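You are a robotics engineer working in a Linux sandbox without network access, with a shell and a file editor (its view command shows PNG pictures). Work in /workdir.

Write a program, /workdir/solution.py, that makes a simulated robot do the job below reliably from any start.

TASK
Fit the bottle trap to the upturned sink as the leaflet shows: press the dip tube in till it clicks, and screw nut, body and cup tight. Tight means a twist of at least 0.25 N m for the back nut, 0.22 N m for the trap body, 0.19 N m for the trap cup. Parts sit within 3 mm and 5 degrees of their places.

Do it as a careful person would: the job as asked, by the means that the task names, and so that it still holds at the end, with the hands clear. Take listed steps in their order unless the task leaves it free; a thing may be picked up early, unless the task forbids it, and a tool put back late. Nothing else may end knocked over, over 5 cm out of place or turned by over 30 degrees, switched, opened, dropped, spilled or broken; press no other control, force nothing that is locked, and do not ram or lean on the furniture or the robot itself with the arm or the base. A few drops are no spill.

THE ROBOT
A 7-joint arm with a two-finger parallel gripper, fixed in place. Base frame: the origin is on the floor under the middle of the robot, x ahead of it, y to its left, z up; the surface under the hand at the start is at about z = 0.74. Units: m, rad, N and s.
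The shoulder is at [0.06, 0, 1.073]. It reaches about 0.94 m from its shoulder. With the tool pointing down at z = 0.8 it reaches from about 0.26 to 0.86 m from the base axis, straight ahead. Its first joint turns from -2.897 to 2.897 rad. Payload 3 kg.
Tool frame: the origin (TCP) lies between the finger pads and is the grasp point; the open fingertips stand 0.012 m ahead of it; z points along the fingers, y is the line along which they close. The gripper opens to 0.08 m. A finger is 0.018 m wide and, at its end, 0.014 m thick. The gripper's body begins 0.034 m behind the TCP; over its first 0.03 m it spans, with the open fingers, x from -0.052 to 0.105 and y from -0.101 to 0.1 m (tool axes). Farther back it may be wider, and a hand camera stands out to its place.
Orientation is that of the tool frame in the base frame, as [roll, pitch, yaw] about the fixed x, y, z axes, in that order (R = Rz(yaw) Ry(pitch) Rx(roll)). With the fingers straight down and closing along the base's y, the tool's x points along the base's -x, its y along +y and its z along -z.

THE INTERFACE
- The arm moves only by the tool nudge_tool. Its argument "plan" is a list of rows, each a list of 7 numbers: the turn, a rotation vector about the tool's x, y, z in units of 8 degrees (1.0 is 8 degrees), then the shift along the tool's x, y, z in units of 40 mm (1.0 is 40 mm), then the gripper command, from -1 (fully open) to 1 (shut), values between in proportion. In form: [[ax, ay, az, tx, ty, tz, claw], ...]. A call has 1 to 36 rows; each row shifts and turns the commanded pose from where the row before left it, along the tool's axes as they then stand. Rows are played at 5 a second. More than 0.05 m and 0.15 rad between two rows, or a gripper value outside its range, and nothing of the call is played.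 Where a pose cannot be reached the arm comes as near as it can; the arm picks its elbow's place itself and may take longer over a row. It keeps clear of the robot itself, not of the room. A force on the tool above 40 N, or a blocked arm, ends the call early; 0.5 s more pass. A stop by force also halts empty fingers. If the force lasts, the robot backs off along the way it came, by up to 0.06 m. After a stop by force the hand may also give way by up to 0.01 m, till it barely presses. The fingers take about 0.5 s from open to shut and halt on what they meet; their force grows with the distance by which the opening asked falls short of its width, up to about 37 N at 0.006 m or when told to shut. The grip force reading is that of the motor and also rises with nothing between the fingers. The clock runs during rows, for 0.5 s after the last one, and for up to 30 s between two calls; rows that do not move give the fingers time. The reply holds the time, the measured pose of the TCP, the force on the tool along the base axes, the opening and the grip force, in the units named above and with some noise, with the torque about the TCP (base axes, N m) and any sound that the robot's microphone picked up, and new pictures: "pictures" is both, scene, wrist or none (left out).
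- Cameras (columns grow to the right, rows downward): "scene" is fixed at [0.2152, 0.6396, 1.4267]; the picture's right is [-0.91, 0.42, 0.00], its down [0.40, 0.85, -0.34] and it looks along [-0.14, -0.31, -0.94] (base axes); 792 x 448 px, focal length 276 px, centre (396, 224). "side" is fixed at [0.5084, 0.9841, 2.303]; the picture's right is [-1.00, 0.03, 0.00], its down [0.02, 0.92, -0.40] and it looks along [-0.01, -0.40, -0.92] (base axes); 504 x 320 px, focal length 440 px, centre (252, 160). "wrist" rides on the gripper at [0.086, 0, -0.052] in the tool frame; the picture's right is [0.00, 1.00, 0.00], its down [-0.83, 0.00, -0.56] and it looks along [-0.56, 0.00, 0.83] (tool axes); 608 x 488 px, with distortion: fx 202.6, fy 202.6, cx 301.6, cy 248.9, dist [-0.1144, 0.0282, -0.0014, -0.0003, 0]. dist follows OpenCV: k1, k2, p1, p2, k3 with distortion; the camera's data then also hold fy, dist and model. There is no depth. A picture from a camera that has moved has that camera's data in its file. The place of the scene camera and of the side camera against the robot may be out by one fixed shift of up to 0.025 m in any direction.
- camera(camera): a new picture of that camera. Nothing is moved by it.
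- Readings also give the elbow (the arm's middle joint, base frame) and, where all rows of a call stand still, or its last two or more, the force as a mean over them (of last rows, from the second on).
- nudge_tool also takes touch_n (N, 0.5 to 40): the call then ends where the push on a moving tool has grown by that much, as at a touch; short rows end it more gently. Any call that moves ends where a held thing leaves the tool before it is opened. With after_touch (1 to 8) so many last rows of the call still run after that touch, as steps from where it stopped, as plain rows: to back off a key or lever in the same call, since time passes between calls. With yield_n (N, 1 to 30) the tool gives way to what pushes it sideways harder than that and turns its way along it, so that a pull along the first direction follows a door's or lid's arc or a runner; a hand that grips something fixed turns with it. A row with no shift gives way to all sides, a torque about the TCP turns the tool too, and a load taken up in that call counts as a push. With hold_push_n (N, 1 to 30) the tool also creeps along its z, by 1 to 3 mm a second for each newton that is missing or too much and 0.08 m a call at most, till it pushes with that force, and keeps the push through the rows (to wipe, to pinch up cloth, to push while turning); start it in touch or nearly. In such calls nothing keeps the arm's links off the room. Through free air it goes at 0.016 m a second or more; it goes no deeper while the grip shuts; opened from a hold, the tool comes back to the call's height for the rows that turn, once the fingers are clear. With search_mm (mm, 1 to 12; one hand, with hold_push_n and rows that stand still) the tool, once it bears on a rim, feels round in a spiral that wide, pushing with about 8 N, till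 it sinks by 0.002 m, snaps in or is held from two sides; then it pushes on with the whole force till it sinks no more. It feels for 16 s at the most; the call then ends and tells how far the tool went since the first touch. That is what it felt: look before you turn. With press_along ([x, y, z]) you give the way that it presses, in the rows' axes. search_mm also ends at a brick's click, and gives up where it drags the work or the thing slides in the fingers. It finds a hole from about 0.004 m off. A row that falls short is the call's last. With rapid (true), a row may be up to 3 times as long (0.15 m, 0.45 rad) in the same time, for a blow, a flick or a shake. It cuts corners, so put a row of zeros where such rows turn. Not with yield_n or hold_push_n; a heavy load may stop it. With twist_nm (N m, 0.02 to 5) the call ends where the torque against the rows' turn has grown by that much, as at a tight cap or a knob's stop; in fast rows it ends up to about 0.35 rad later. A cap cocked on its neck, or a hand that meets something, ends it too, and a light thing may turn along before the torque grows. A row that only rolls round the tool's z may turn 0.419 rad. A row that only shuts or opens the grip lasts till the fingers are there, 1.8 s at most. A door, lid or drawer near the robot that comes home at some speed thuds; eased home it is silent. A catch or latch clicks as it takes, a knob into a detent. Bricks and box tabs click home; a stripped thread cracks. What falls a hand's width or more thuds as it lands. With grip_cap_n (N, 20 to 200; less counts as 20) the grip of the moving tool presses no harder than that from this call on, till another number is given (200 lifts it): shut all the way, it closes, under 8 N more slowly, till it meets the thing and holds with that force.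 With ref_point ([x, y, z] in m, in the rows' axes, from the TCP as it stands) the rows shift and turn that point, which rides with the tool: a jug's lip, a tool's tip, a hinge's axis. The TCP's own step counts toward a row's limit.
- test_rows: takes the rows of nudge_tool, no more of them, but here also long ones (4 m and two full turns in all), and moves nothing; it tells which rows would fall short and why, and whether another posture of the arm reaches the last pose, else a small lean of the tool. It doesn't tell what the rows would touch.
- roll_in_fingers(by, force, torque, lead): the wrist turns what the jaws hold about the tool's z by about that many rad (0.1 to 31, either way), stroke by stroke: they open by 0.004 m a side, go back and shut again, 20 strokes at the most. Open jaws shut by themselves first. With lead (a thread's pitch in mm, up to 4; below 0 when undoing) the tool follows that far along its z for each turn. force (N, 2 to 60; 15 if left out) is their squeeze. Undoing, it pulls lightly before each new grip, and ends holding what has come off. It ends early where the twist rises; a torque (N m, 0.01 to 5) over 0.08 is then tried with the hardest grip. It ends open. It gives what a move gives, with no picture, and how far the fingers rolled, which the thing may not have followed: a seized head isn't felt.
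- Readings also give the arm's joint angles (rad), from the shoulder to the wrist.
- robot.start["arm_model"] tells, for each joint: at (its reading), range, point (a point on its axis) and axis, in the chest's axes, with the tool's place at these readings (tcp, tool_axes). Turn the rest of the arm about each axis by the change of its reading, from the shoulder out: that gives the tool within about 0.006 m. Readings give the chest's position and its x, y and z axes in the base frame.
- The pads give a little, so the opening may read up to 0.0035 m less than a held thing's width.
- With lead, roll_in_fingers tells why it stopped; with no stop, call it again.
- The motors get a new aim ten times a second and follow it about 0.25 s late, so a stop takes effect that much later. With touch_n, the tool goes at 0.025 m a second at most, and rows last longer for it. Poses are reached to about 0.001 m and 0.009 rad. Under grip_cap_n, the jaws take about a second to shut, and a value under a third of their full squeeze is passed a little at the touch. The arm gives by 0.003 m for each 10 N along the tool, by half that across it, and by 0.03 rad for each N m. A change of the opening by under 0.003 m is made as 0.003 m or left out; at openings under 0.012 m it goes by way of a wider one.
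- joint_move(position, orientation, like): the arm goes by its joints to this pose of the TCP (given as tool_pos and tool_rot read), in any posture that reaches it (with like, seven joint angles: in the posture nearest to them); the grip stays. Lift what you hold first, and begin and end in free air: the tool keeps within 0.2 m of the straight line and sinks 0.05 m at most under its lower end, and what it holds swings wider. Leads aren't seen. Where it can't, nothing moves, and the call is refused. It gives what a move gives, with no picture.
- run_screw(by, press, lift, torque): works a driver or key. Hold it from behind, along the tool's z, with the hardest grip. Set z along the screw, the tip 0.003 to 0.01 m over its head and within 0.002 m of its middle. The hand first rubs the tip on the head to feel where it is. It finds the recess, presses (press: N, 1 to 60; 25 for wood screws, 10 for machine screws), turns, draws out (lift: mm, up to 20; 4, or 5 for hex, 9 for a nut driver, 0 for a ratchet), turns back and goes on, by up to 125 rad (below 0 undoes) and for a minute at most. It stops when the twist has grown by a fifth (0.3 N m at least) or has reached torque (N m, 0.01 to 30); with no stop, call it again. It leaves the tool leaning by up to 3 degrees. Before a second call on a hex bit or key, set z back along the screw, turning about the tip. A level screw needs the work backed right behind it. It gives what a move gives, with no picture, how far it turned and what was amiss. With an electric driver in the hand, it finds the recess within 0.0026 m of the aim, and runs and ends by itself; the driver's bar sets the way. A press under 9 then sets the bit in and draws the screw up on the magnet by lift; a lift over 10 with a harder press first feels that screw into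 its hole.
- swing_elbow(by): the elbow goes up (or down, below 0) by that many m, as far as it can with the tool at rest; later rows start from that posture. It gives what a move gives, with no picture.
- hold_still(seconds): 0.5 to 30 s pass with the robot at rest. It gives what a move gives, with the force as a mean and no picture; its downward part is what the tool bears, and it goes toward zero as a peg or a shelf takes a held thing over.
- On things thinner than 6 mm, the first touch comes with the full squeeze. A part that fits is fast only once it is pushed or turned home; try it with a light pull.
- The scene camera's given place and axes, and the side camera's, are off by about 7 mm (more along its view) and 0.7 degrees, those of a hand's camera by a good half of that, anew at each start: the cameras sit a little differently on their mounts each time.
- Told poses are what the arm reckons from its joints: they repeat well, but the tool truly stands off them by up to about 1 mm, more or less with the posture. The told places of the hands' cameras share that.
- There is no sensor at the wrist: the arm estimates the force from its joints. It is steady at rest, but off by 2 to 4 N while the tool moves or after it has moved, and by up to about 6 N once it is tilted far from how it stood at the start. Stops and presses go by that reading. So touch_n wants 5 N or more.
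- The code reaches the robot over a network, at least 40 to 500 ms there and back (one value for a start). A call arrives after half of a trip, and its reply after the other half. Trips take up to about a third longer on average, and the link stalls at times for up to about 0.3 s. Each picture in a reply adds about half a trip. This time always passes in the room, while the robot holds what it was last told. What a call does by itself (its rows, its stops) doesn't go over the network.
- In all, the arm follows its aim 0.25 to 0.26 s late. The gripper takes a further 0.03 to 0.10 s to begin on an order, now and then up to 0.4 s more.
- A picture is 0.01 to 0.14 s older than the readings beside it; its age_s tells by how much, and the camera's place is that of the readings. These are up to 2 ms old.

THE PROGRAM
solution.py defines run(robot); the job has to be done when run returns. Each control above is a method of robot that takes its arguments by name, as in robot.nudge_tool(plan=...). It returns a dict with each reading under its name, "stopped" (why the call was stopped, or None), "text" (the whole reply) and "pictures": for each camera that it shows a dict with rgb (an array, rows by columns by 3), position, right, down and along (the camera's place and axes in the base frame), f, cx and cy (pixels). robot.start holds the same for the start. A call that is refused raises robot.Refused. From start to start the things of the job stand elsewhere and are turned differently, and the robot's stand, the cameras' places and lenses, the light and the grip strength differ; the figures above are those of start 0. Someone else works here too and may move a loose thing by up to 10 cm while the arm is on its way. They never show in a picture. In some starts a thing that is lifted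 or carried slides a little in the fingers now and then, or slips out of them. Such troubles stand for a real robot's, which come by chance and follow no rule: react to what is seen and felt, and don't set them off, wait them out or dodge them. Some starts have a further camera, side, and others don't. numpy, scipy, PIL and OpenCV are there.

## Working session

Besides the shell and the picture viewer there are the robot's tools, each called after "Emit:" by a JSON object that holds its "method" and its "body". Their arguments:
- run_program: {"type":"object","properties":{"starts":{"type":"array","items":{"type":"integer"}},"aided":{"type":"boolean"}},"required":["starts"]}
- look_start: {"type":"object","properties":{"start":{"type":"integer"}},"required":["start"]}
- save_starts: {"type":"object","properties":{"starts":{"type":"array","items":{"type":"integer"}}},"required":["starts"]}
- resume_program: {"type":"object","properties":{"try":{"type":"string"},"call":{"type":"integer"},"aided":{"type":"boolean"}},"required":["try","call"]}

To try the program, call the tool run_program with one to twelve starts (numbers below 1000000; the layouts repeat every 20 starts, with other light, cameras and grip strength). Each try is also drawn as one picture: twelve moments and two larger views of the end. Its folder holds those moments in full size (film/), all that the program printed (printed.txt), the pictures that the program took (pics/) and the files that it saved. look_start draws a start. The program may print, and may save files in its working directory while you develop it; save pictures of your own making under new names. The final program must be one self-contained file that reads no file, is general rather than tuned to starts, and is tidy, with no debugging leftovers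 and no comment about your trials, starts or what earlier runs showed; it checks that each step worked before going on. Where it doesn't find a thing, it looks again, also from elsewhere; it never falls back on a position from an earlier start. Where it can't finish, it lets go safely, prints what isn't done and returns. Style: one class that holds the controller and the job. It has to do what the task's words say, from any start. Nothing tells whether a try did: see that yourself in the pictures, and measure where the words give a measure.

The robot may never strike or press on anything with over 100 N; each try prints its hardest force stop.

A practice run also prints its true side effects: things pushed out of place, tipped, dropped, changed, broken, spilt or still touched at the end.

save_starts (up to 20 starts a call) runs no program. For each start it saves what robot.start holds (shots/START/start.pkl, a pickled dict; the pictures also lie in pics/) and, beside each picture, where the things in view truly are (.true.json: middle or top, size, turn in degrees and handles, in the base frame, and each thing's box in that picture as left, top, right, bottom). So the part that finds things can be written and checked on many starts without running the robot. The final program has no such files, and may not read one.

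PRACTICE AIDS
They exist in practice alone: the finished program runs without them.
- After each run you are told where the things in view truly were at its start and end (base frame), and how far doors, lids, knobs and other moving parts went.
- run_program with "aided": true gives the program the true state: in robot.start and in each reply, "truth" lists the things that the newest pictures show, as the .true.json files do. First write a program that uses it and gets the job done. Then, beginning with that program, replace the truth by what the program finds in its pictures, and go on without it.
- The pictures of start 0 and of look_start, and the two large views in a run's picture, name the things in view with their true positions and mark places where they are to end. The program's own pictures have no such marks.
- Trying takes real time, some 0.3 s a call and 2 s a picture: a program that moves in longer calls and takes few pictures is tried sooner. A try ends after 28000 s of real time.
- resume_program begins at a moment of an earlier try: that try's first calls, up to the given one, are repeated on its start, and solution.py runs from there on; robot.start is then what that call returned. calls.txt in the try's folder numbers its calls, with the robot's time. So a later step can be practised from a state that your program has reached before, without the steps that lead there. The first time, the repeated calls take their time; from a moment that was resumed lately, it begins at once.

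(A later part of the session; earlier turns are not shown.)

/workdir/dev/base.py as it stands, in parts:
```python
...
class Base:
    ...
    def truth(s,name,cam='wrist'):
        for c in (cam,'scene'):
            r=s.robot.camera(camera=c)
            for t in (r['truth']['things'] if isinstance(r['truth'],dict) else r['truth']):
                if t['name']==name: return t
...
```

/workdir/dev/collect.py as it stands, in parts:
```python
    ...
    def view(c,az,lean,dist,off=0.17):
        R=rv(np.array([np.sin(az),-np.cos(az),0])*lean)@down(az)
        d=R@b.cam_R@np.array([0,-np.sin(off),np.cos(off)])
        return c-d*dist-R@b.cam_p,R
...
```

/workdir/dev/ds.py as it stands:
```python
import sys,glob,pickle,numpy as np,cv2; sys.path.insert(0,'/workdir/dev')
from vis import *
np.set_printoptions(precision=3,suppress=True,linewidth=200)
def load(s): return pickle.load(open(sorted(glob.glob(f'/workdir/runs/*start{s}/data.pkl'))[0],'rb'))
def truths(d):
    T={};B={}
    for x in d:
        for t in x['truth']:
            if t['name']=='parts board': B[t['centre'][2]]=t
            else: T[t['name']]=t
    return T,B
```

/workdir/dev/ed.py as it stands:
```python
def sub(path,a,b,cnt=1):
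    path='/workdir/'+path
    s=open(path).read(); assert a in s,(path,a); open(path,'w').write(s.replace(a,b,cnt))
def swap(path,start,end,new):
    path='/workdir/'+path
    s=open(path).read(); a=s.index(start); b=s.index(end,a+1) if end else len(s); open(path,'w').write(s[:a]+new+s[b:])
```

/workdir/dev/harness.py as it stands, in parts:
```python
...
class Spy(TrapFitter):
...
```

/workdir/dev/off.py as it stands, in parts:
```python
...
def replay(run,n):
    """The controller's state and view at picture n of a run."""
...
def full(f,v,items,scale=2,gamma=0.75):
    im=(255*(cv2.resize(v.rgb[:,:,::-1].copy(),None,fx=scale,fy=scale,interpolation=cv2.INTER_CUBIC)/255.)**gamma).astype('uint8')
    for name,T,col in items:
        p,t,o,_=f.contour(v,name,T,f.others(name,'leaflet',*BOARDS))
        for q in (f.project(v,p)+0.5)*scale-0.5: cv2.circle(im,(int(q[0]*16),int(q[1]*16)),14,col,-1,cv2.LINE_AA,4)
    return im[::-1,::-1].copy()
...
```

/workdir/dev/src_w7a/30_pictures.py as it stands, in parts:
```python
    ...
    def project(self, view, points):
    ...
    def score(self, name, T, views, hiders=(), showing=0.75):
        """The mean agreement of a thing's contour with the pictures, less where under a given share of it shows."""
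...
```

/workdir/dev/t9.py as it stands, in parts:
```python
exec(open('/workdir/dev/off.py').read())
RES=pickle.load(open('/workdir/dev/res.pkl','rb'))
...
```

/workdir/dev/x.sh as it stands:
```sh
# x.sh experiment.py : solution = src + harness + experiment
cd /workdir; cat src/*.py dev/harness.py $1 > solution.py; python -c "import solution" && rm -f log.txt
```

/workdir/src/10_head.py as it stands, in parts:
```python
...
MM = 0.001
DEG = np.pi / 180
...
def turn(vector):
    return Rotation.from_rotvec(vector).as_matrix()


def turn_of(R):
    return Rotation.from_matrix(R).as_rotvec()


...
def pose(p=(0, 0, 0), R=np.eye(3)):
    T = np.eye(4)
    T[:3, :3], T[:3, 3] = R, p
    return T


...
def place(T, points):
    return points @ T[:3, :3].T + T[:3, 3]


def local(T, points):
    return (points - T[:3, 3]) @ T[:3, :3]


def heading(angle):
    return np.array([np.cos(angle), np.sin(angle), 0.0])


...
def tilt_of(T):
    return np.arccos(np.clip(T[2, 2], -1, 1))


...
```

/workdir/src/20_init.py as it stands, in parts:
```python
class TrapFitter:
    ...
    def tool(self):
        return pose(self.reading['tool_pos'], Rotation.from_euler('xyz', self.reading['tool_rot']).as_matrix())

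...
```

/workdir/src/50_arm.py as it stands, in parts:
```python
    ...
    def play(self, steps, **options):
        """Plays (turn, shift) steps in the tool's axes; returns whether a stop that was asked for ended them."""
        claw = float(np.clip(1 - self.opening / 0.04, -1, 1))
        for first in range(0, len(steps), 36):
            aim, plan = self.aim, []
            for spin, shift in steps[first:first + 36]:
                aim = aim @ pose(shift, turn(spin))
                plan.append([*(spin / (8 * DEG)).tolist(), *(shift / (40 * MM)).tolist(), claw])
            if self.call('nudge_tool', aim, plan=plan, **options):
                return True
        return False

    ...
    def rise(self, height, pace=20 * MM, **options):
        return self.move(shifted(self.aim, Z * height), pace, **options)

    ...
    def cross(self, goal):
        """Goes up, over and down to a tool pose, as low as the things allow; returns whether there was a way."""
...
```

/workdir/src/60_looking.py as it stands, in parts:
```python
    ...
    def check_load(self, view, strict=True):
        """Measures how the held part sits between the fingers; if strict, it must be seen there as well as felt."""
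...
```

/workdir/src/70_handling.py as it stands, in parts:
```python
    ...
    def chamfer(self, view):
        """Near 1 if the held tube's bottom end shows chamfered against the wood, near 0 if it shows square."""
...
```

```bash
cd /workdir; ls runs/042_start23 | grep -v -e '^[ovm][0-9]' ; sed -n 320,335p runs/042_start23/calls.txt | cut -c1-400; awk -F'[][ ]' '$2>=321 && $2<=356' runs/042_start23/log.txt | cut -c1-330
```

```text
calls.txt
film
film.png
log.txt
pics
printed.txt
s_body_198.pkl
s_cup_374.pkl
s_gasket_155.pkl
s_nut_82.pkl
s_seal_28.pkl
s_tube_296.pkl
s_washer_54.pkl
solution.py
320 697.2 s joint_move
321 698.0 s nudge_tool
322 700.8 s nudge_tool
323 703.5 s joint_move
324 704.4 s nudge_tool
325 706.0 s nudge_tool
326 706.9 s nudge_tool
327 708.3 s nudge_tool
328 716.2 s nudge_tool
329 721.2 s nudge_tool
330 722.0 s nudge_tool
331 722.9 s nudge_tool
332 724.8 s nudge_tool
333 725.6 s nudge_tool
334 726.4 s nudge_tool
335 728.3 s nudge_tool
[321 698s]        . nudge 1 {'pictures': 'wrist'} p [401.8 140.2 893.6] e [ 0.4 -0.2  0.1] F [ 0.8  1.6 -0.9] tz -0.02 op 23.1 j7 -3.07  
[321 698s]        < check_load view = None tube at [436.2 152.2 869.3] tilt 67.1 err [ 0.2 -0.8  0.3] true tilt 67 load [78.3 -0.1 49.1] axis [-89.1   0.2 -45.4] (0s)
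[321 698s]        < chamfer view = 1.049  (0s)
[321 698s]      < measure_chamfer = 1.049  (11s)
[321 698s]    < fetch = None  (30s)
[321 698s]    > set_on tube
[321 698s]      > hover tube
[322 701s]        . nudge 6  p [ 401.5  140.1 1044.5] e [-0.3 -0.1  0.9] F [ 0.3  0.6 -1.8] tz -0.13 op 23.1 j7 -3.07  
[323 704s]        . joint 0  p [ 521.1  367.6 1079.4] e [-0.4  0.5  0.3] F [ 0.1 -1.8 -2.1] tz -0.12 op 23.1 j7 -2.25  
[324 704s]        . nudge 1 {'pictures': 'wrist'} p [ 521.1  366.7 1079.3] e [-0.4 -0.4  0.2] F [ 1.1 -0.3 -1.5] tz -0.02 op 23.1 j7 -2.26  
[324 704s]        < check_load view = None tube at [ 513.9  371.1 1036.3] tilt 0.4 err [-0.1  0.1  0.3] true tilt 0 load [78.3 -0.2 49.1] axis [-89.1   0.5 -45.4] (0s)
[324 704s]        < track_stack [view] = True sink at [514.4 371.3 807. ] tilt 0.0 err [ 0.4 -0.7 -0. ] true tilt 0 axis [514.4 371.3 740. ] (0s)
[325 706s]        . nudge 3  p [ 521.3  367.3 1057.9] e [-0.3  0.1 -0.1] F [ 1.6 -0.5 -0.7] tz -0.10 op 23.1 j7 -2.28  
[326 707s]        . nudge 1 {'pictures': 'wrist'} p [ 521.4  367.2 1058. ] e [-0.2 -0.  -0. ] F [ 1.6 -0.5 -0.6] tz -0.08 op 23.1 j7 -2.28  
[326 707s]        < check_load view = None tube at [ 514.3  371.2 1014.9] tilt 0.2 err [0.3 0.2 0.9] true tilt 0 load [78.3 -0.2 49.2] axis [-89.1   0.5 -45.4] (0s)
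[326 707s]        < track_stack [view] = True sink at [514.4 371.3 807. ] tilt 0.0 err [ 0.4 -0.7 -0. ] true tilt 0 axis [514.4 371.3 740. ] (0s)
[326 707s]      < hover = arr  (11s)
[327 708s]      . nudge 2  p [ 521.2  366.9 1052.3] e [-0.4 -0.3  0.2] F [1.7 1.7 1.9] tz 0.13 op 23.1 j7 -2.29  
[328 716s]        . nudge 36 {'touch_n': 6} p [ 522.7  366.3 1017. ] e [ 1.1 -0.9  0.5] F [0.7 0.4 0.9] tz -0.04 op 23.1 j7 -2.33  
[329 721s]        . nudge 36 {'touch_n': 6} p [523.3 365.7 998.5] e [ 1.7 -1.5  0. ] F [ 2.5 -0.5  1.7] tz 0.00 op 23.1 j7 -2.35 stopped in row 22: the force on the tool changed by as much as was asked; the commanded pose now lies on the row's line, as far along as the tool got 
[329 721s]      < lower 149.000 = 166.397  (11s)
[330 722s]      . nudge 1  p [ 524.2  365.8 1001.7] e [ 2.6 -1.4 -0.3] F [ 2.2 -0.1 -1.1] tz -0.04 op 23.1 j7 -2.35  
[331 723s]      . nudge 1  p [ 524.1  365.8 1001.5] e [ 1.6 -1.4  0. ] F [ 2.3 -0.2 -1.1] tz -0.04 op 23.1 j7 -2.35  
[332 725s]        . nudge 21 {'touch_n': 6} p [524.4 365.8 998.6] e [ 1.9 -1.4  0. ] F [ 0.7 -0.8  0. ] tz -0.08 op 23.1 j7 -2.35 stopped in row 7: the force on the tool changed by as much as was asked; the commanded pose now lies on the row's line, as far along as the tool got 
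[332 725s]      < lower 149.000 = 166.497  (2s)
[333 726s]      . nudge 1  p [ 524.4  365.8 1001.5] e [ 1.9 -1.4 -0.6] F [ 2.6 -1.7 -1.2] tz -0.21 op 23.1 j7 -2.35  
[334 726s]      . nudge 1  p [ 524.4  365.8 1001.4] e [ 2.4 -2.2 -0.2] F [ 2.6 -1.7 -1.2] tz -0.21 op 23.1 j7 -2.35  
[335 728s]        . nudge 21 {'touch_n': 6} p [524.3 365.8 998.4] e [ 2.3 -2.2  0. ] F [ 2.7 -0.3  2. ] tz -0.07 op 23.1 j7 -2.35 stopped in row 6: the force on the tool changed by as much as was asked; the commanded pose now lies on the row's line, as far along as the tool got 
[335 728s]      < lower 149.000 = 166.297  (2s)
[336 729s]      . nudge 1  p [ 524.4  365.7 1001.6] e [ 2.4 -2.3 -0.3] F [ 2.7 -1.5 -1.5] tz -0.06 op 23.1 j7 -2.34  
[337 730s]      . nudge 1  p [ 523.4  365.7 1001.4] e [ 2.3 -2.3  0. ] F [ 3.3 -0.3 -1.4] tz 0.02 op 23.1 j7 -2.35  
[338 732s]        . nudge 21 {'touch_n': 6} p [523.4 365.8 998.5] e [ 2.3 -2.2  0. ] F [ 2.3  0.2 -0.3] tz 0.03 op 23.1 j7 -2.35 stopped in row 6: the force on the tool changed by as much as was asked; the commanded pose now lies on the row's line, as far along as the tool got 
[338 732s]      < lower 149.000 = 166.397  (3s)
[339 733s]      . nudge 1  p [ 523.6  365.7 1001.6] e [ 2.5 -2.3 -0.4] F [ 0.8  0.3 -1.9] tz 0.02 op 23.1 j7 -2.35  
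[340 734s]      . nudge 1  p [ 523.6  365.7 1001.5] e [ 2.9 -1.5  0. ] F [ 0.7  0.3 -1.8] tz 0.01 op 23.1 j7 -2.35  
[341 735s]        . nudge 21 {'touch_n': 6} p [523.5 364.8 998.4] e [ 2.8 -2.4  0. ] F [-0.7  0.3  1.5] tz -0.08 op 23.1 j7 -2.35 stopped in row 6: the force on the tool changed by as much as was asked; the commanded pose now lies on the row's line, as far along as the tool got 
[341 735s]      < lower 149.000 = 166.297  (2s)
[342 736s]      . nudge 1  p [ 523.6  364.8 1001.7] e [ 2.9 -2.4 -0.2] F [ 0.   0.6 -0.5] tz -0.03 op 23.1 j7 -2.35  
[343 737s]      . nudge 1  p [ 523.7  364.8 1001.8] e [ 2.6 -1.6  0.4] F [ 0.   0.6 -0.4] tz -0.04 op 23.1 j7 -2.35  
[344 739s]        . nudge 21 {'touch_n': 6} p [524.  364.4 998.6] e [ 2.9 -2.   0. ] F [-1.4  0.8  0.9] tz -0.15 op 23.1 j7 -2.35 stopped in row 6: the force on the tool changed by as much as was asked; the commanded pose now lies on the row's line, as far along as the tool got 
[344 739s]      < lower 149.000 = 166.497  (2s)
[345 740s]      . nudge 1  p [ 524.2  364.3 1001.8] e [ 3.1 -2.1 -0.3] F [-1.6 -0.7 -0.7] tz -0.33 op 23.1 j7 -2.35  
[346 740s]      . nudge 1  p [ 525.1  364.3 1001.5] e [ 3.1 -2.1 -0.1] F [-1.1  0.  -1.4] tz -0.21 op 23.1 j7 -2.34  
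[347 742s]        . nudge 21 {'touch_n': 6} p [525.1 364.1 998.6] e [ 3.1 -2.3  0. ] F [ 0.   2.2 -0.3] tz 0.00 op 23.1 j7 -2.35 stopped in row 6: the force on the tool changed by as much as was asked; the commanded pose now lies on the row's line, as far along as the tool got 
[347 742s]      < lower 149.000 = 166.497  (2s)
[348 743s]      . nudge 1  p [ 525.2  364.4 1001.9] e [ 3.2 -2.  -0.2] F [-1.4  1.3 -1.8] tz -0.16 op 23.1 j7 -2.34  
[349 744s]      . nudge 1  p [ 526.4  365.3 1001.8] e [ 3.  -1.9  0.2] F [-1.4 -0.2 -0.2] tz -0.27 op 23.1 j7 -2.34  
[350 746s]        . nudge 21 {'touch_n': 6} p [526.7 364.3 998.5] e [0. 0. 0.] F [-0.7  1.   1. ] tz -0.14 op 23.1 j7 -2.35 stopped in row 7: the force on the tool changed by as much as was asked; the commanded pose now lies on the row's line, as far along as the tool got 
[350 746s]      < lower 149.000 = 166.397  (2s)
[351 747s]      . nudge 1  p [ 526.5  364.7 1001.6] e [-0.2  0.4 -0.4] F [ 0.5  0.1 -1.6] tz -0.17 op 23.1 j7 -2.34  
[352 748s]      . nudge 2  p [ 523.3  369.2 1001.2] e [ 0.3  0.9 -0.3] F [ 1.4 -0.1 -0.3] tz -0.18 op 23.1 j7 -2.34  
[353 753s]        . nudge 21 {'touch_n': 6} p [523.4 368.3 981. ] e [ 0.4  0.  -0.4] F [-2.  -0.8  1.5] tz -0.01 op 23.1 j7 -2.35  
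[353 753s]      < lower 149.000 = 148.943  (10s)
[354 753s]      . nudge 1  p [523.4 368.3 980.9] e [ 0.4  0.  -1.2] F [-1.8 -0.7  1.6] tz 0.01 op 23.1 j7 -2.35  
[355 754s]      . nudge 1  p [523.4 368.3 981. ] e [ 0.4  0.  -1.1] F [ 0.1  1.4 -0.2] tz -0.02 op 37.2 j7 -2.37  
[356 756s]      . nudge 5  p [551.1 351.2 997.9] e [ 0.7 -0.4 -0.5] F [-0.9  2.8 -1.9] tz 0.00 op 37.2 j7 -2.34  
[356 756s]    < set_on = None  (69s)
[356 756s]    > press tube
[356 756s]      > stand_over 256.840 0.012 0.625
```

```bash
cd /workdir; cat > dev/e1.py <<'E'

def run(robot):
    f = Spy(robot)
    np.set_printoptions(precision=2)
    f.rise(0.05)
    for spin, shift in (((0,0,0),(0.04,0.14,0.26)), ((0,0,0),(-0.04,-0.14,-0.26)), ((0,0,0),(0.44,0.56,0.849)),((0,0,0),(-0.44,-0.56,-0.849)),
                        ((0.4,1.4,2.6),(0,0,0)), ((-0.4,-1.4,-2.6),(0,0,0)), ((0.04,0.14,0.26),(0,0,0)), ((-0.04,-0.14,-0.26),(0,0,0))):
      for opt in ({}, {'touch_n': 10}):
        a = f.tool
        rows = [[*(np.array(spin)*1e-3/(8*DEG)).tolist(), *(np.array(shift)/40).tolist(), -1]] * 36
        for _ in range(2):
            f.reading = robot.nudge_tool(plan=rows, **opt)
        d = np.linalg.inv(a) @ f.tool
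        print(spin, shift, opt, '->', turn_of(d[:3,:3])*1000/72, d[:3,3]*1000/72)
E
sh dev/x.sh dev/e1.py
```

```text
(no output)
```

Emit:
{"method": "run_program", "body": {"starts": [0], "aided": true}}

```text
start 0: the program ran to its end; ended at 254 s after 33 calls; force stops 0; side effects: none; picture: runs/043_start0/film.png
truly, at the start (base frame, m): upturned steel sink middle [0.502, 0.364, 0.807], turned 26.0 degrees; rubber seal middle [0.338, 0.563, 0.762], turned -45.0 degrees; plastic washer middle [0.26, 0.641, 0.762], turned -45.0 degrees; stepped gasket middle [0.224, 0.548, 0.757], turned 44.0 degrees; back nut middle [0.408, 0.692, 0.756], turned -62.0 degrees; trap body middle [0.739, 0.215, 0.777], turned 6.0 degrees; dip tube middle [0.897, 0.195, 0.761], turned -46.0 degrees; trap cup middle [0.812, 0.074, 0.778], turned 148.0 degrees; parts board middle [0.288, 0.591, 0.75], turned -45.0 degrees
truly, at the end (base frame, m): upturned steel sink middle [0.502, 0.364, 0.807], turned 26.0 degrees; rubber seal middle [0.338, 0.563, 0.762], turned -45.0 degrees; plastic washer middle [0.26, 0.641, 0.762], turned -45.0 degrees; stepped gasket middle [0.224, 0.548, 0.757], turned 44.0 degrees; back nut middle [0.408, 0.692, 0.756], turned -62.0 degrees; trap body middle [0.739, 0.215, 0.777], turned 6.0 degrees; dip tube middle [0.897, 0.195, 0.761], turned -46.0 degrees; trap cup middle [0.812, 0.074, 0.778], turned 148.0 degrees; parts board middle [0.288, 0.591, 0.75], turned -45.0 degrees
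(0, 0, 0) (0.04, 0.14, 0.26) {} -> [ 0.  0. -0.] [-0.   0.1  0.3]
(0, 0, 0) (0.04, 0.14, 0.26) {'touch_n': 10} -> [ 0.   -0.    0.02] [-0.    0.11  0.29]
(0, 0, 0) (-0.04, -0.14, -0.26) {} -> [ 0. -0.  0.] [-0.   -0.11 -0.29]
(0, 0, 0) (-0.04, -0.14, -0.26) {'touch_n': 10} -> [ 0.    0.   -0.02] [ 0.01 -0.09 -0.31]
(0, 0, 0) (0.44, 0.56, 0.849) {} -> [ 0.  0. -0.] [0.4 0.6 0.8]
(0, 0, 0) (0.44, 0.56, 0.849) {'touch_n': 10} -> [ 0.   -0.    0.02] [0.4  0.59 0.8 ]
(0, 0, 0) (-0.44, -0.56, -0.849) {} -> [ 0. -0.  0.] [-0.4  -0.59 -0.79]
(0, 0, 0) (-0.44, -0.56, -0.849) {'touch_n': 10} -> [ 0. -0.  0.] [-0.41 -0.61 -0.8 ]
(0.4, 1.4, 2.6) (0, 0, 0) {} -> [0.35 1.34 2.55] [ 0. -0. -0.]
(0.4, 1.4, 2.6) (0, 0, 0) {'touch_n': 10} -> [0.36 1.47 2.71] [0. 0. 0.]
(-0.4, -1.4, -2.6) (0, 0, 0) {} -> [-0.32 -1.42 -2.71] [-0.    0.    0.01]
(-0.4, -1.4, -2.6) (0, 0, 0) {'touch_n': 10} -> [-0.4  -1.37 -2.56] [-0.01 -0.01 -0.  ]
(0.04, 0.14, 0.26) (0, 0, 0) {} -> [0.01 0.11 0.21] [ 0.01  0.   -0.  ]
(0.04, 0.14, 0.26) (0, 0, 0) {'touch_n': 10} -> [0.01 0.22 0.12] [-0.  0. -0.]
(-0.04, -0.14, -0.26) (0, 0, 0) {} -> [ 0.04 -0.13 -0.12] [ 0. -0.  0.]
(-0.04, -0.14, -0.26) (0, 0, 0) {'touch_n': 10} -> [-0.04 -0.21 -0.21] [-0. -0.  0.]
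```

```bash
cd /workdir; python - <<'E'
import sys; sys.path.insert(0,'dev')
from ed import *
sub('src/50_arm.py', '''        """Plays (turn, shift) steps in the tool's axes; returns whether a stop that was asked for ended them."""
''', '''        """Plays (turn, shift) steps in the tool's axes; returns whether a stop that was asked for ended them.

        The arm takes shifts in tenths of a millimetre, so what is rounded off one row goes into the next.
        """
''')
sub('src/50_arm.py', '''            aim, plan = self.aim, []
            for spin, shift in steps[first:first + 36]:
                aim = aim @ pose(shift, turn(spin))
''', '''            aim, exact, plan = self.aim, self.aim, []
            for spin, shift in steps[first:first + 36]:
                exact = exact @ pose(shift, turn(spin))
                shift = np.round(local(aim, exact[:3, 3]), 4)
                aim = aim @ pose(shift, turn(spin))
''')
E
cat dev/ov.py; cat dev/off.py; python dev/ov.py 042_start26 'o*_tube.jpg' 0 8
```

```text
import sys,glob,cv2,numpy as np
d=sorted(glob.glob(f'/workdir/runs/{sys.argv[1]}*'))[-1]; pat=sys.argv[2] if len(sys.argv)>2 else 'o*'
fs=sorted(sum((glob.glob(f'{d}/{p}.jpg') for p in pat.split(',')),[])); a=int(sys.argv[3]) if len(sys.argv)>3 else 0; n=int(sys.argv[4]) if len(sys.argv)>4 else 20
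print(d,len(fs)); ims=[cv2.imread(f) for f in fs[a:][:n]]; cols=5 if len(ims)>12 else 4 if len(ims)>6 else 3
w=1600//cols if len(ims)>6 else 442; ims=[cv2.resize(i,(w,w*i.shape[0]//i.shape[1]),interpolation=cv2.INTER_AREA) for i in ims]
ims+=[0*ims[0]]*(-len(ims)%cols); cv2.imwrite('/workdir/dev/a.png',np.vstack([np.hstack(ims[i:i+cols]) for i in range(0,len(ims),cols)]))
import sys,glob,pickle,time; sys.path.insert(0,'/workdir/dev')
from ds import load,truths,grid
exec(''.join(open(f).read() for f in sorted(glob.glob('/workdir/src/[1-8]*.py'))))
np.set_printoptions(precision=2,suppress=True,linewidth=200)
NAMES={'sink':'upturned steel sink','seal':'rubber seal','washer':'plastic washer','nut':'back nut','gasket':'stepped gasket','body':'trap body','tube':'dip tube','cup':'trap cup','leaflet':'leaflet'}
_sh=build_shapes(); build_shapes=lambda:_sh
def camera_pose(p): return pose(p['position'],axes(p['along'],np.array(p['right'])))
def setup(s):
    d=load(s); st=pickle.load(open(f'/workdir/shots/{s%20}/start.pkl','rb'))
    f=TrapFitter(SimpleNamespace(start=st))
    Ms=[np.linalg.inv(pose(x['p'],x['R']))@camera_pose(x['pic']) for x in d]
    f.told_mount=pose(np.median([m[:3,3] for m in Ms],0),turn(np.median([turn_of(m[:3,:3]) for m in Ms],0))); f.mount=f.told_mount.copy()
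    V={}
    for x in d:
        v=f.develop(x['pic']); v.tool=pose(x['p'],x['R']); v.rgb=x['pic']['rgb']; v.truth={t['name']:t for t in x['truth']}; V.setdefault(x['tag'],[]).append(v)
    return f,V,d
def overlay(f,v,name,T,half=60,scale=3,hiders=(),gamma=0.75,draw=True):
    c=f.project(v,place(T,f.shapes[name].centre)); c=np.round(c)
    im=cv2.getRectSubPix(v.rgb[:,:,::-1].copy(),(2*half+1,2*half+1),(float(c[0]),float(c[1])))
    im=(255*(cv2.resize(im,None,fx=scale,fy=scale,interpolation=cv2.INTER_CUBIC)/255.)**gamma).astype('uint8')
    p,t,o,_=f.contour(v,name,T,hiders)
    for q,oo in zip((f.project(v,p)-c+half+0.5)*scale-0.5,o):
        if draw: cv2.circle(im,(int(q[0]*16),int(q[1]*16)),14,(0,255,0) if oo else (0,255,255),-1,cv2.LINE_AA,4)
    return im[::-1,::-1].copy()
def replay(run,n):
    """The controller's state and view at picture n of a run."""
    d=glob.glob(f'/workdir/runs/{run:03d}_*')[0] if isinstance(run,int) else '/workdir/runs/'+run
    m=pickle.load(open(f'{d}/m{n:03d}.pkl','rb')); s=int(d.split('start')[-1])
    f=TrapFitter(SimpleNamespace(start=pickle.load(open(f'/workdir/shots/{s%20}/start.pkl','rb'))))
    vars(f).update(m['state']); f.reading=m['reading']; f.opening=0 if f.held else f.reading['opening']; f.span=GRIPS[f.held][0]*MM if f.held else None
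    rgb=cv2.imread(f'{d}/v{n:03d}.jpg')[::-1,::-1,::-1].copy()
    ps=sorted(glob.glob(f'{d}/pics/*_wrist.png'),key=lambda p:int(p.split('/')[-1].split('_')[0])); first=int(sorted(glob.glob(f'{d}/m???.pkl'))[0][-7:-4])
    for p in ps[n-first:n-first+2]:
        exact=cv2.imread(p)[:,:,::-1].copy()
        if np.abs(exact.astype(int)-rgb).mean()<3.5: rgb=exact; break
    else: print('jpeg only',n)
    v=f.develop({**m['pic'],'rgb':rgb}); v.rgb=rgb; v.n=n; v.call=m['call']
    v.truth={t['name']:t for t in m['reading'].get('truth',[])}
    return f,v
def full(f,v,items,scale=2,gamma=0.75):
    im=(255*(cv2.resize(v.rgb[:,:,::-1].copy(),None,fx=scale,fy=scale,interpolation=cv2.INTER_CUBIC)/255.)**gamma).astype('uint8')
    for name,T,col in items:
        p,t,o,_=f.contour(v,name,T,f.others(name,'leaflet',*BOARDS))
        for q in (f.project(v,p)+0.5)*scale-0.5: cv2.circle(im,(int(q[0]*16),int(q[1]*16)),14,col,-1,cv2.LINE_AA,4)
    return im[::-1,::-1].copy()
def crop(f,v,point,items,half=70,scale=5,gamma=0.75):
    c=np.round(f.project(v,point))
    im=cv2.getRectSubPix(v.rgb[:,:,::-1].copy(),(2*half+1,2*half+1),(float(c[0]),float(c[1])))
    im=(255*(cv2.resize(im,None,fx=scale,fy=scale,interpolation=cv2.INTER_CUBIC)/255.)**gamma).astype('uint8')
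    for name,T,col in items:
        p,t,o,_=f.contour(v,name,T,f.others(name,'leaflet',*BOARDS))
        for q in (f.project(v,p)-c+half+0.5)*scale-0.5: cv2.circle(im,(int(q[0]*16),int(q[1]*16)),20,col,-1,cv2.LINE_AA,4)
    return im[::-1,::-1].copy()
/workdir/runs/042_start26 0Traceback (most recent call last):
  File "/workdir/dev/ov.py", line 6, in <module>
    ims+=[0*ims[0]]*(-len(ims)%cols); cv2.imwrite('/workdir/dev/a.png',np.vstack([np.hstack(ims[i:i+cols]) for i in range(0,len(ims),cols)]))
            ~~~^^^
IndexError: list index out of range
```

View /workdir/dev/a.png

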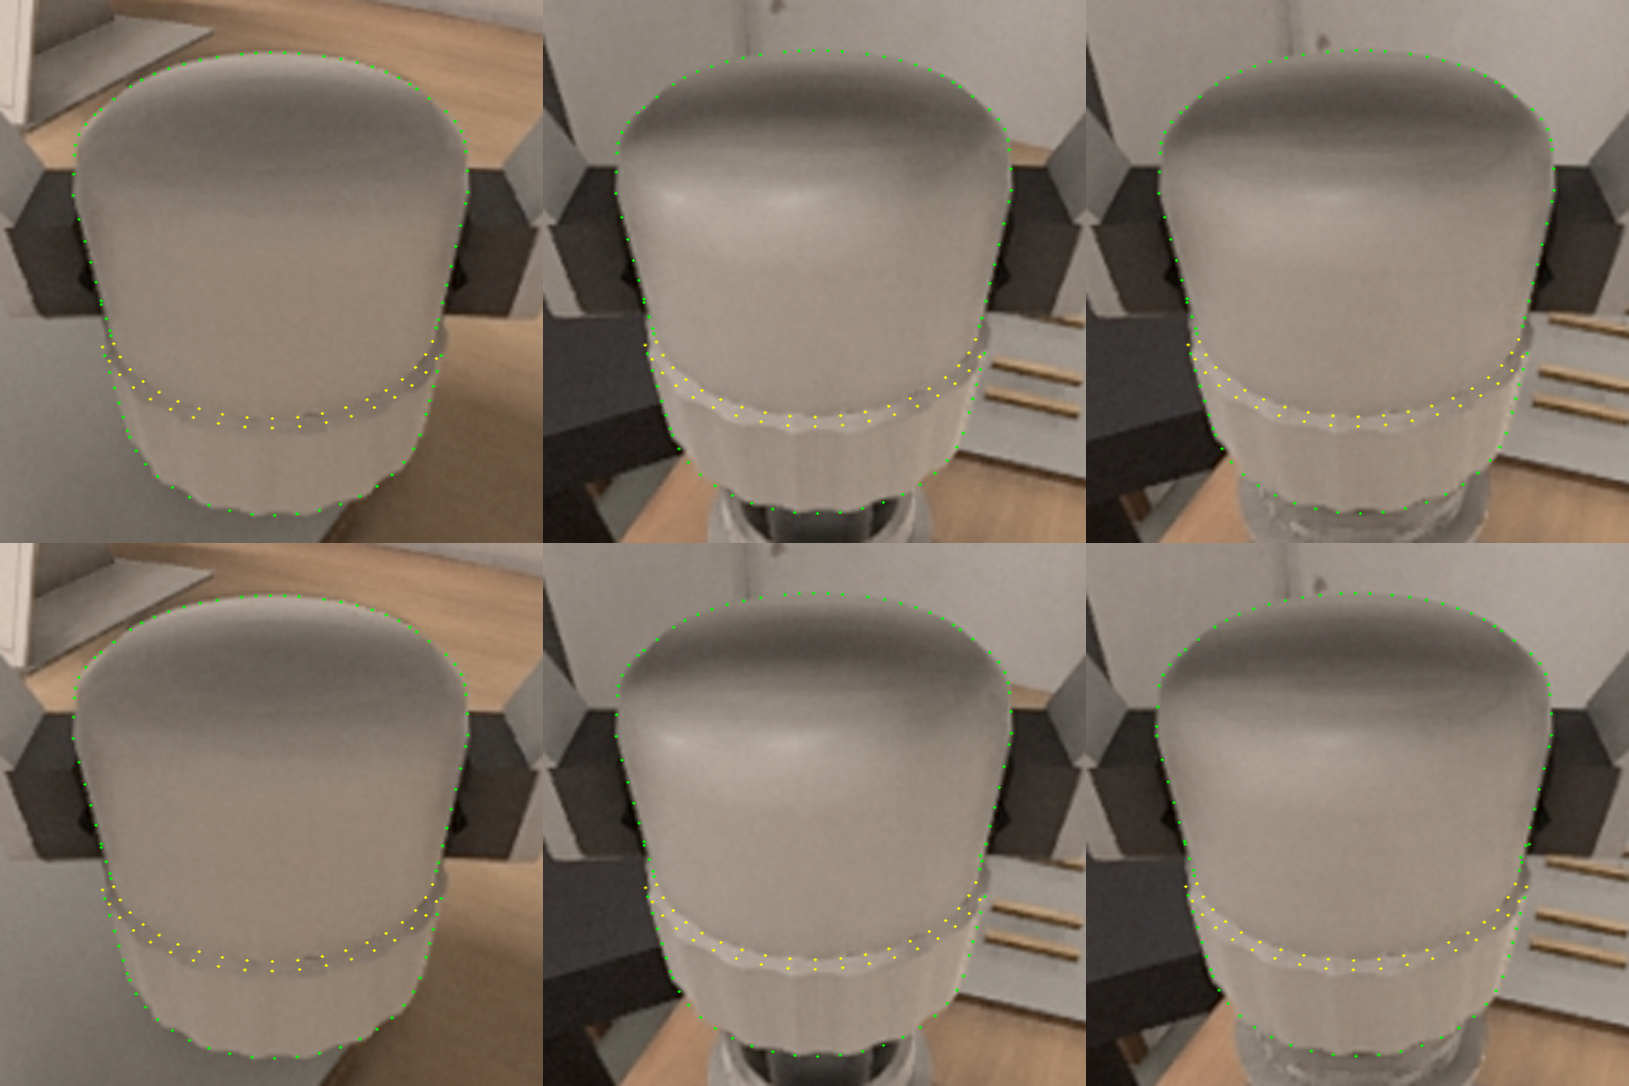

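```bash
cd /workdir; python dev/ov.py 042_start26 'o*_tube' 0 8
```

```text
/workdir/runs/042_start26 32
```

View /workdir/dev/a.png

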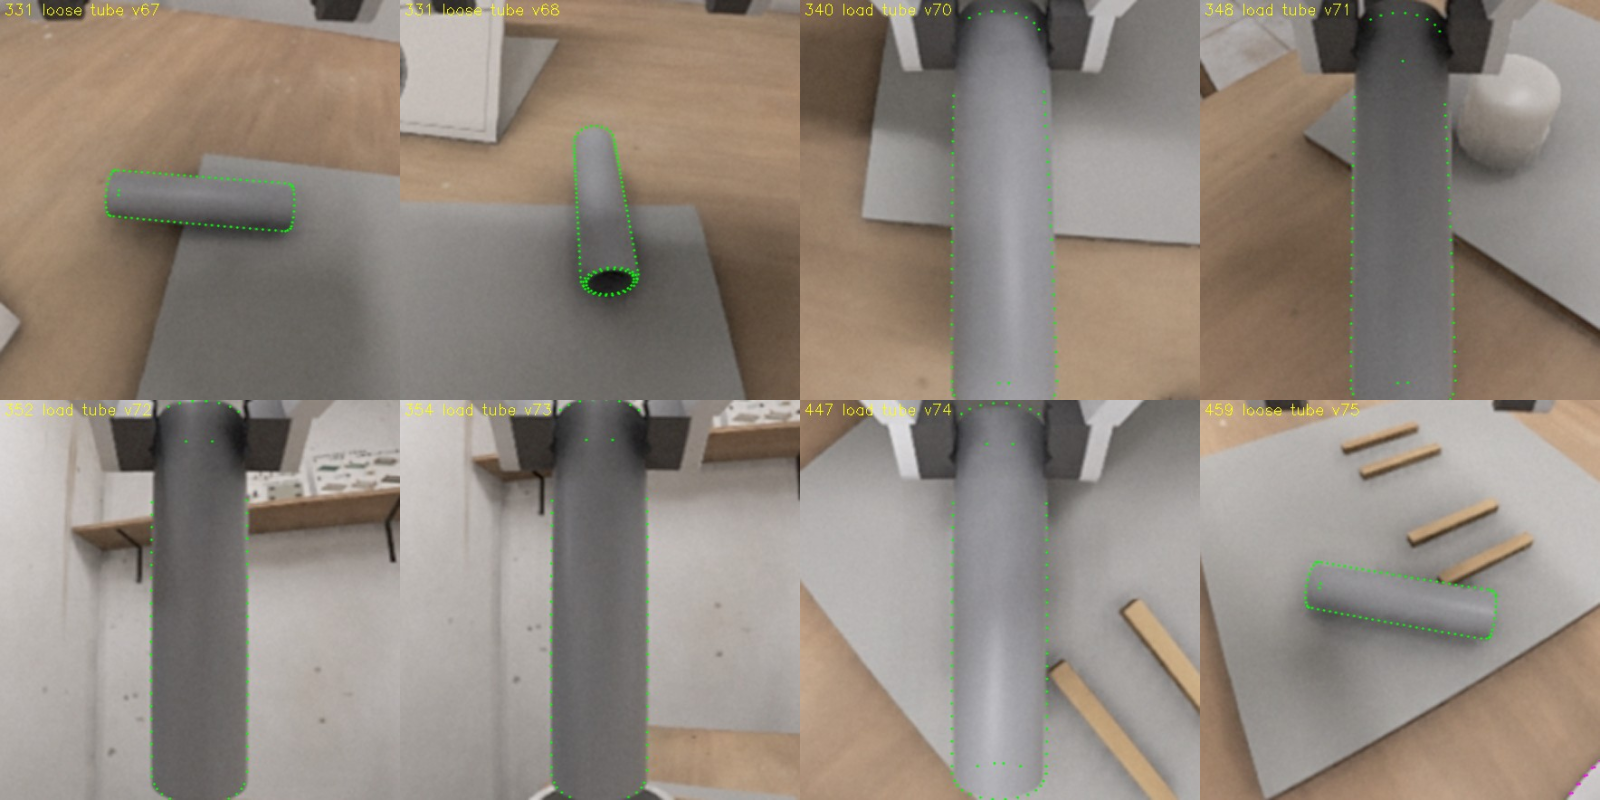

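```bash
cd /workdir; cat > dev/t27.py <<'E'
exec(open('/workdir/dev/off.py').read())
ims=[]
for n in (70,71,72):
    f,v=replay('042_start26',n); before=f.load.copy()
    f.check_load(v); print(n, before[:3,3]*1000, before[:3,2], '->', f.load[:3,3]*1000, f.load[:3,2], v.opening)
    hv=[SimpleNamespace(**{**vars(v),'tool':np.eye(4)})]
    print(f.score('tube',before,hv,showing=0.4), f.score('tube',f.load,hv,showing=0.4))
    im=full(f,v,[('tube',v.tool@before,(0,0,255)),('tube',v.tool@f.load,(0,255,0))],scale=2)
    ims.append(im[150:,400:820])
cv2.imwrite('/workdir/dev/a.png',np.hstack(ims))
E
python dev/t27.py
```

```text
70 [78.88 -0.   49.24] [-0.89  0.   -0.45] -> [79.49 -1.29 50.26] [-0.92  0.03 -0.38] 0.023
0.5093461872874216 0.6678997401844747
71 [79.49 -1.29 50.26] [-0.92  0.03 -0.38] -> [78.47 -0.97 50.26] [-0.92  0.02 -0.38] 0.023
0.6051994711993516 0.7308469687762479
72 [78.47 -0.97 50.26] [-0.92  0.02 -0.38] -> [74.68 -0.42 58.71] [-0.84  0.01 -0.54] 0.023
0.4783806455632876 0.8690265892902296
```

View /workdir/dev/a.png

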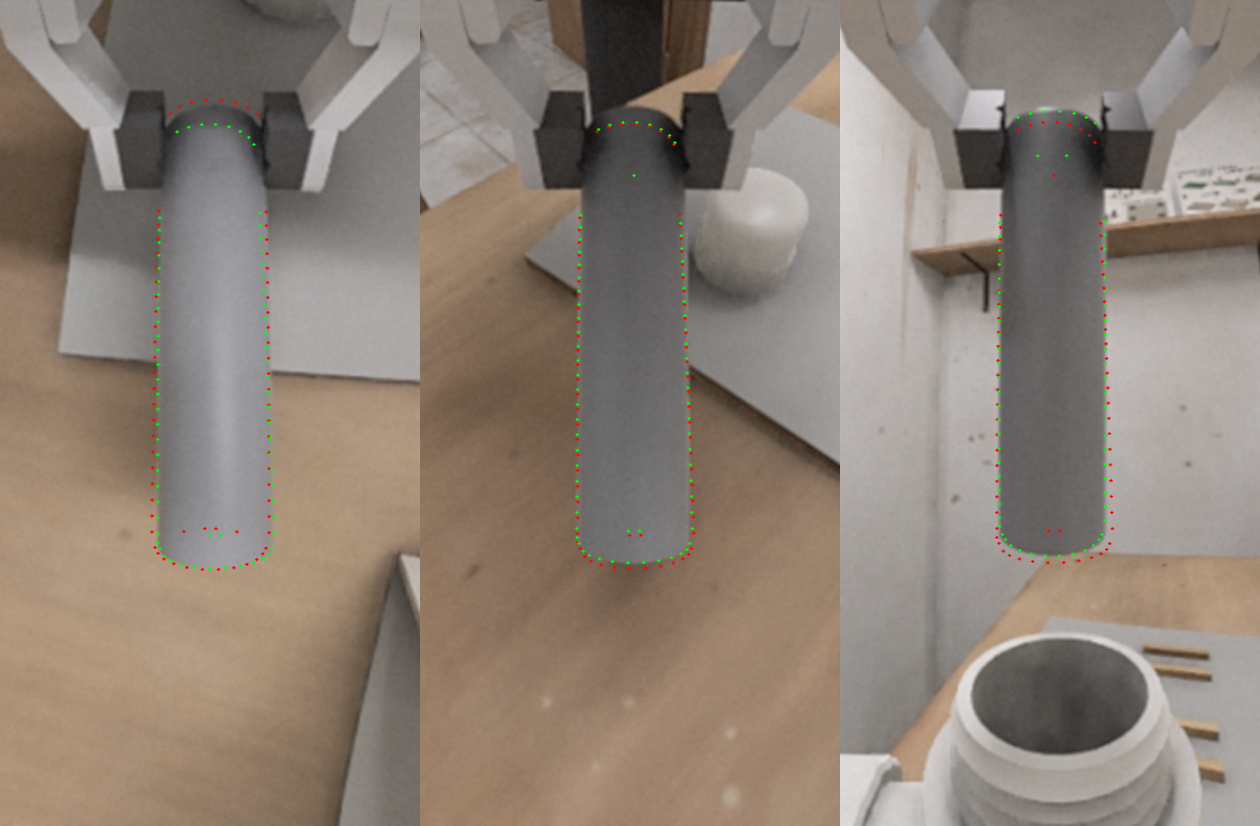

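```bash
cd /workdir; cat dev/t22.py; grep -l 'chamfer view' runs/*/log.txt | tr '\n' ' '; grep -h 'chamfer view' runs/*/log.txt | awk '{print $7}' | tr '\n' ' '; ls dev/t*.py | xargs grep -l chamfer
```

```text
exec(open('/workdir/dev/off.py').read())
import os
for run in sys.argv[1:]:
    base=None; 
    for m in sorted(glob.glob(f'/workdir/runs/{run}/m???.pkl')):
        st=pickle.load(open(m,'rb'))['state']
        if not st['held']: base=None; continue
        n=int(m[-7:-4]); f,v=replay(run,n)
        if base is not None and st['held']==held: f.load=base
        held=st['held']; before=f.load; f.opening=GRIPS[held][1]*MM
        if held=='gasket': f.span=0.04
        try: f.check_load(v); r='ok'
        except RuntimeError as e: r=str(e)
        hv=SimpleNamespace(**{**vars(v),'tool':np.eye(4)}); sh='held gasket' if held=='gasket' else held
        print(run,n,held,r,'score %.2f'%(f.score(sh,f.load,[hv],showing=0.4) if sh in f.shapes else 0),'col %.2f'%f.colour_share(held,f.load,[hv]),'d',(f.load-before)[:3,3]*1000,'dtilt %.1f'%(tilt_of(np.linalg.inv(before)@f.load)/DEG))
        base=f.load
runs/037_start13/log.txt runs/038_start1/log.txt runs/038_start2/log.txt runs/038_start3/log.txt runs/038_start5/log.txt runs/038_start7/log.txt runs/038_start8/log.txt runs/038_start9/log.txt runs/039_start13/log.txt runs/040_start2/log.txt runs/040_start4/log.txt runs/041_start0/log.txt runs/041_start2/log.txt runs/042_start21/log.txt runs/042_start23/log.txt runs/042_start25/log.txt runs/042_start26/log.txt 0.198 -0.180 1.456 0.111 -0.009 0.035 0.719 0.904 -0.029 0.021 0.995 0.583 1.006 0.258 1.525 1.038 -0.010 1.025 -0.073 1.410 1.143 0.023 0.016 1.049 -0.021 1.767 0.741 dev/t21.py
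```

```bash
cd /workdir; cat > dev/t28.py <<'E'
exec(open('/workdir/dev/off.py').read())
import re,os
out=[]
for log in sorted(glob.glob('/workdir/runs/*/log.txt')):
    run=log.split('/')[-2]
    calls=[int(l[1:].split()[0]) for l in open(log) if 'chamfer view' in l]
    if not calls: continue
    ms={pickle.load(open(m,'rb'))['call']:int(m[-7:-4]) for m in glob.glob(f'/workdir/runs/{run}/m???.pkl')}
    for c in calls:
        if c not in ms: print(run,c,'no meta'); continue
        f,v=replay(run,ms[c]); t=v.truth.get('dip tube')
        if not t or f.held!='tube': print(run,c,'no truth'); continue
        f.check_load(v,strict=False); T=f.things['tube']
        right=abs(t['tilt']-tilt_of(T)/DEG)<abs(180-t['tilt']-tilt_of(T)/DEG)
        true=t['tilt'] if right else 180-t['tilt']
        print(run,ms[c],int(right),'tilt err %.1f'%(tilt_of(T)/DEG-true),'chamfer %.2f'%f.chamfer(v))
        out.append((run,ms[c],right))
pickle.dump(out,open('/workdir/dev/cham.pkl','wb'))
E
python dev/t28.py
```

```text
037_start13 67 1 tilt err -3.4 chamfer 0.35
037_start13 73 0 tilt err -1.4 chamfer -0.18
038_start1 19 1 tilt err 0.2 chamfer 1.65
038_start1 26 0 tilt err -0.3 chamfer 0.14
038_start2 27 0 tilt err -0.5 chamfer 0.12
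038_start3 23 0 tilt err 0.6 chamfer 0.16
038_start3 30 1 tilt err 0.4 chamfer 1.05
038_start5 19 1 tilt err -0.5 chamfer 1.39
038_start5 26 0 tilt err 0.1 chamfer 0.09
038_start7 19 0 tilt err 0.5 chamfer 0.22
038_start7 26 1 tilt err 0.1 chamfer 1.72
038_start8 19 0 tilt err 5.6 chamfer 0.76
038_start8 26 1 tilt err 0.6 chamfer 1.35
038_start9 19 0 tilt err -0.2 chamfer 0.38
038_start9 26 1 tilt err 0.7 chamfer 1.82
039_start13 67 1 tilt err -0.2 chamfer 1.04
040_start2 72 0 tilt err 0.5 chamfer -0.01
040_start2 83 1 tilt err -0.0 chamfer 1.02
040_start4 75 0 tilt err -0.2 chamfer -0.07
040_start4 83 1 tilt err -0.0 chamfer 1.41
041_start0 74 1 tilt err 0.3 chamfer 1.14
041_start2 79 0 tilt err -0.5 chamfer 0.02
042_start21 68 0 tilt err -0.3 chamfer 0.02
042_start23 70 1 tilt err 0.1 chamfer 1.05
042_start25 75 0 tilt err 0.1 chamfer -0.02
042_start26 71 0 tilt err 6.6 chamfer 1.77
042_start26 101 1 tilt err 0.0 chamfer 0.74
```

```bash
cd /workdir; cat > dev/t29.py <<'E'
exec(open('/workdir/dev/off.py').read())
def chamfer2(self, view, half=48, up=3, cutshape=((12, 0), (13, 2), (13, 70))):
    size=2*half+1
    hand = SimpleNamespace(**{**vars(view), 'tool': np.eye(4)})
    corner = np.round(self.project(hand, place(self.load, up * MM * Z))).astype(int) - half
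    patch = cv2.getRectSubPix(view.warmth, (size, size), tuple(corner + float(half))).ravel()
    v, u = np.mgrid[-half:half+1, -half:half+1].reshape(2, -1) / half
    def silhouette(outline, blur, change):
        rings = np.array([(r + change[2]) * heading(a) + z * Z for r, z in outline for a in np.arange(72) * 5 * DEG])
        T = pose(self.load[:3, 3], turn(np.array([0, 3*change[3], 0]) * DEG) @ self.load[:3, :3] @ turn(self.load[:3,:3].T @ np.cross(Y, self.load[:3,2]) * change[4] * DEG))
        hull = cv2.convexHull(((self.project(hand, place(T, rings * MM)) + change[:2] - corner + 0.5) * 8 - 0.5).astype(np.float32))
        fine = cv2.fillConvexPoly(np.zeros((8*size, 8*size), np.uint8), np.round(hull * 16).astype(np.int32), 255, shift=4)
        return cv2.GaussianBlur(cv2.resize(fine / 255.0, (size, size), interpolation=cv2.INTER_AREA), (0, 0), blur).ravel()
    square, cut, fits = ((13, 0), (13, 70)), cutshape, []
    for blur in (0.7, 1.0, 1.4, 2.0, 2.8):
        change = np.zeros(5)
        for _ in range(5):
            plain, other = silhouette(square, blur, change), silhouette(cut, blur, change)
            slopes = [silhouette(square, blur, change + step) - silhouette(square, blur, change - step) for step in np.eye(5) / 2]
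            rows = np.column_stack([plain, other - plain, *slopes, np.ones_like(u), u, v, plain * u, plain * v])
            rim = ndimage.gaussian_filter((plain * (1 - plain)).reshape(size, size), 2).ravel() > 0.004
            weights = np.linalg.lstsq(rows[rim], patch[rim], rcond=None)[0]
            change += np.clip(weights[2:7] / weights[0], -1.5, 1.5)
        fits.append((np.std(rows[rim] @ weights - patch[rim])/abs(weights[0]), weights[1] / weights[0], blur, change, weights[0]))
    return min(fits, key=lambda x:x[0])
for run,n,right in pickle.load(open('/workdir/dev/cham.pkl','rb')):
    f,v=replay(run,n); f.check_load(v,strict=False); L=f.load.copy(); s=''
    for d in (0,-5,5):
        f.load=pose(L[:3,3],turn(Y*d*DEG)@L[:3,:3])
        r=chamfer2(f,v)
        s+=f' | {r[1]:5.2f}'
        if d==0: s+=f' (old {f.chamfer(v):5.2f} res {r[0]:.3f} blur {r[2]} ch {r[3]} w {r[4]:.0f})'
    print(run,n,int(right),s,flush=True)
E
time python dev/t29.py
```

```text
037_start13 67 1  | -0.03 (old  0.35 res 0.047 blur 1.4 ch [-0.6   3.79 -0.03 -1.28 -0.96] w -39) |  0.51 | -0.10
037_start13 73 0  | -0.16 (old -0.18 res 0.045 blur 1.4 ch [-0.12  1.68 -0.   -0.07 -0.01] w -39) | -0.00 | -0.16
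038_start1 19 1  |  0.35 (old  1.65 res 0.050 blur 1.4 ch [ 0.45  3.64 -0.51 -2.15  0.72] w -41) |  0.31 |  0.29
038_start1 26 0  | -0.10 (old  0.14 res 0.059 blur 1.4 ch [-0.12  2.14 -0.42 -1.   -0.07] w -55) | -0.03 | -0.10
038_start2 27 0  | -0.11 (old  0.12 res 0.059 blur 1.4 ch [ 0.49  2.5  -0.45 -1.15  0.91] w -36) | -0.60 | -0.12
038_start3 23 0  | -0.06 (old  0.16 res 0.045 blur 1.4 ch [-0.24  2.87 -0.24 -1.07 -0.38] w -33) | -0.27 | -0.07
038_start3 30 1  | -0.01 (old  1.05 res 0.102 blur 1.4 ch [-0.51  4.14 -0.53 -2.33 -0.85] w -55) | -0.57 | -0.02
038_start5 19 1  |  0.18 (old  1.39 res 0.050 blur 1.4 ch [-0.16  4.75 -0.52 -2.2  -0.65] w -43) |  1.66 |  0.08
038_start5 26 0  | -0.05 (old  0.09 res 0.041 blur 1.4 ch [ 0.04  2.04 -0.34 -0.69  0.11] w -47) | -0.42 | -0.04
038_start7 19 0  | -0.14 (old  0.22 res 0.054 blur 1.4 ch [-0.37  3.13 -0.38 -1.41 -0.4 ] w -40) | -0.67 | -0.13
038_start7 26 1  | -0.09 (old  1.72 res 0.041 blur 1.4 ch [ 0.11  4.63 -0.57 -3.05  0.25] w -51) |  2.34 | -0.09
038_start8 19 0  | -0.09 (old  0.76 res 0.034 blur 1.4 ch [-2.37  3.69 -1.03 -2.1  -0.94] w -60) |  0.52 | -0.08
038_start8 26 1  |  0.13 (old  1.35 res 0.032 blur 1.4 ch [-0.49  4.02 -0.43 -2.26  0.03] w -64) | -0.98 |  0.03
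038_start9 19 0  |  0.16 (old  0.38 res 0.038 blur 1.4 ch [ 0.12  1.69 -0.3  -0.68  0.29] w -50) |  0.18 |  0.15
038_start9 26 1  | -0.26 (old  1.82 res 0.048 blur 2.0 ch [ 0.12  4.92 -0.5  -3.34  0.39] w -42) | -0.26 | -0.27
039_start13 67 1  |  0.95 (old  1.04 res 0.044 blur 1.4 ch [-0.89  0.05 -0.56 -0.41 -0.22] w -39) |  1.50 | -0.03
040_start2 72 0  | -0.15 (old -0.01 res 0.038 blur 1.4 ch [-0.41  2.02 -0.38 -0.7  -0.28] w -33) | -0.55 | -0.15
040_start2 83 1  | -0.06 (old  1.02 res 0.044 blur 1.4 ch [-0.79  3.93 -0.6  -2.39 -1.  ] w -31) | -1.07 | -0.05
040_start4 75 0  | -0.17 (old -0.07 res 0.057 blur 1.4 ch [-0.16  2.32 -0.34 -0.65 -0.45] w -35) | -0.37 | -0.18
040_start4 83 1  |  0.16 (old  1.41 res 0.054 blur 1.4 ch [-0.52  5.09 -0.56 -2.22 -0.46] w -36) |  1.93 |  0.05
041_start0 74 1  | -0.26 (old  1.14 res 0.059 blur 2.0 ch [ 0.67  5.43 -0.74 -3.43  0.3 ] w -41) | -0.80 | -0.29
041_start2 79 0  | -0.08 (old  0.02 res 0.039 blur 1.4 ch [-0.31  1.83 -0.36 -0.56 -0.28] w -34) | -0.33 | -0.09
042_start21 68 0  | -0.09 (old  0.02 res 0.043 blur 1.4 ch [-0.43  1.62 -0.36 -0.46 -0.56] w -42) |  0.43 | -0.08
042_start23 70 1  | -0.14 (old  1.05 res 0.097 blur 1.4 ch [-0.67  4.67 -0.52 -2.51 -0.85] w -51) |  2.17 | -0.09
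042_start25 75 0  | -0.13 (old -0.02 res 0.037 blur 1.4 ch [ 0.11  2.05 -0.45 -0.68 -0.23] w -47) |  0.52 | -0.14
042_start26 71 0  | -0.10 (old  1.77 res 0.051 blur 1.4 ch [ 0.77  5.17 -0.72 -3.38  0.86] w -37) |  0.04 | -0.12
042_start26 101 1  |  1.20 (old  0.74 res 0.035 blur 1.4 ch [ 0.7  -1.36 -0.3   0.59  0.33] w -64) |  2.06 |  0.03
real	0m47.539s
user	1m27.412s
sys	0m0.108s
```

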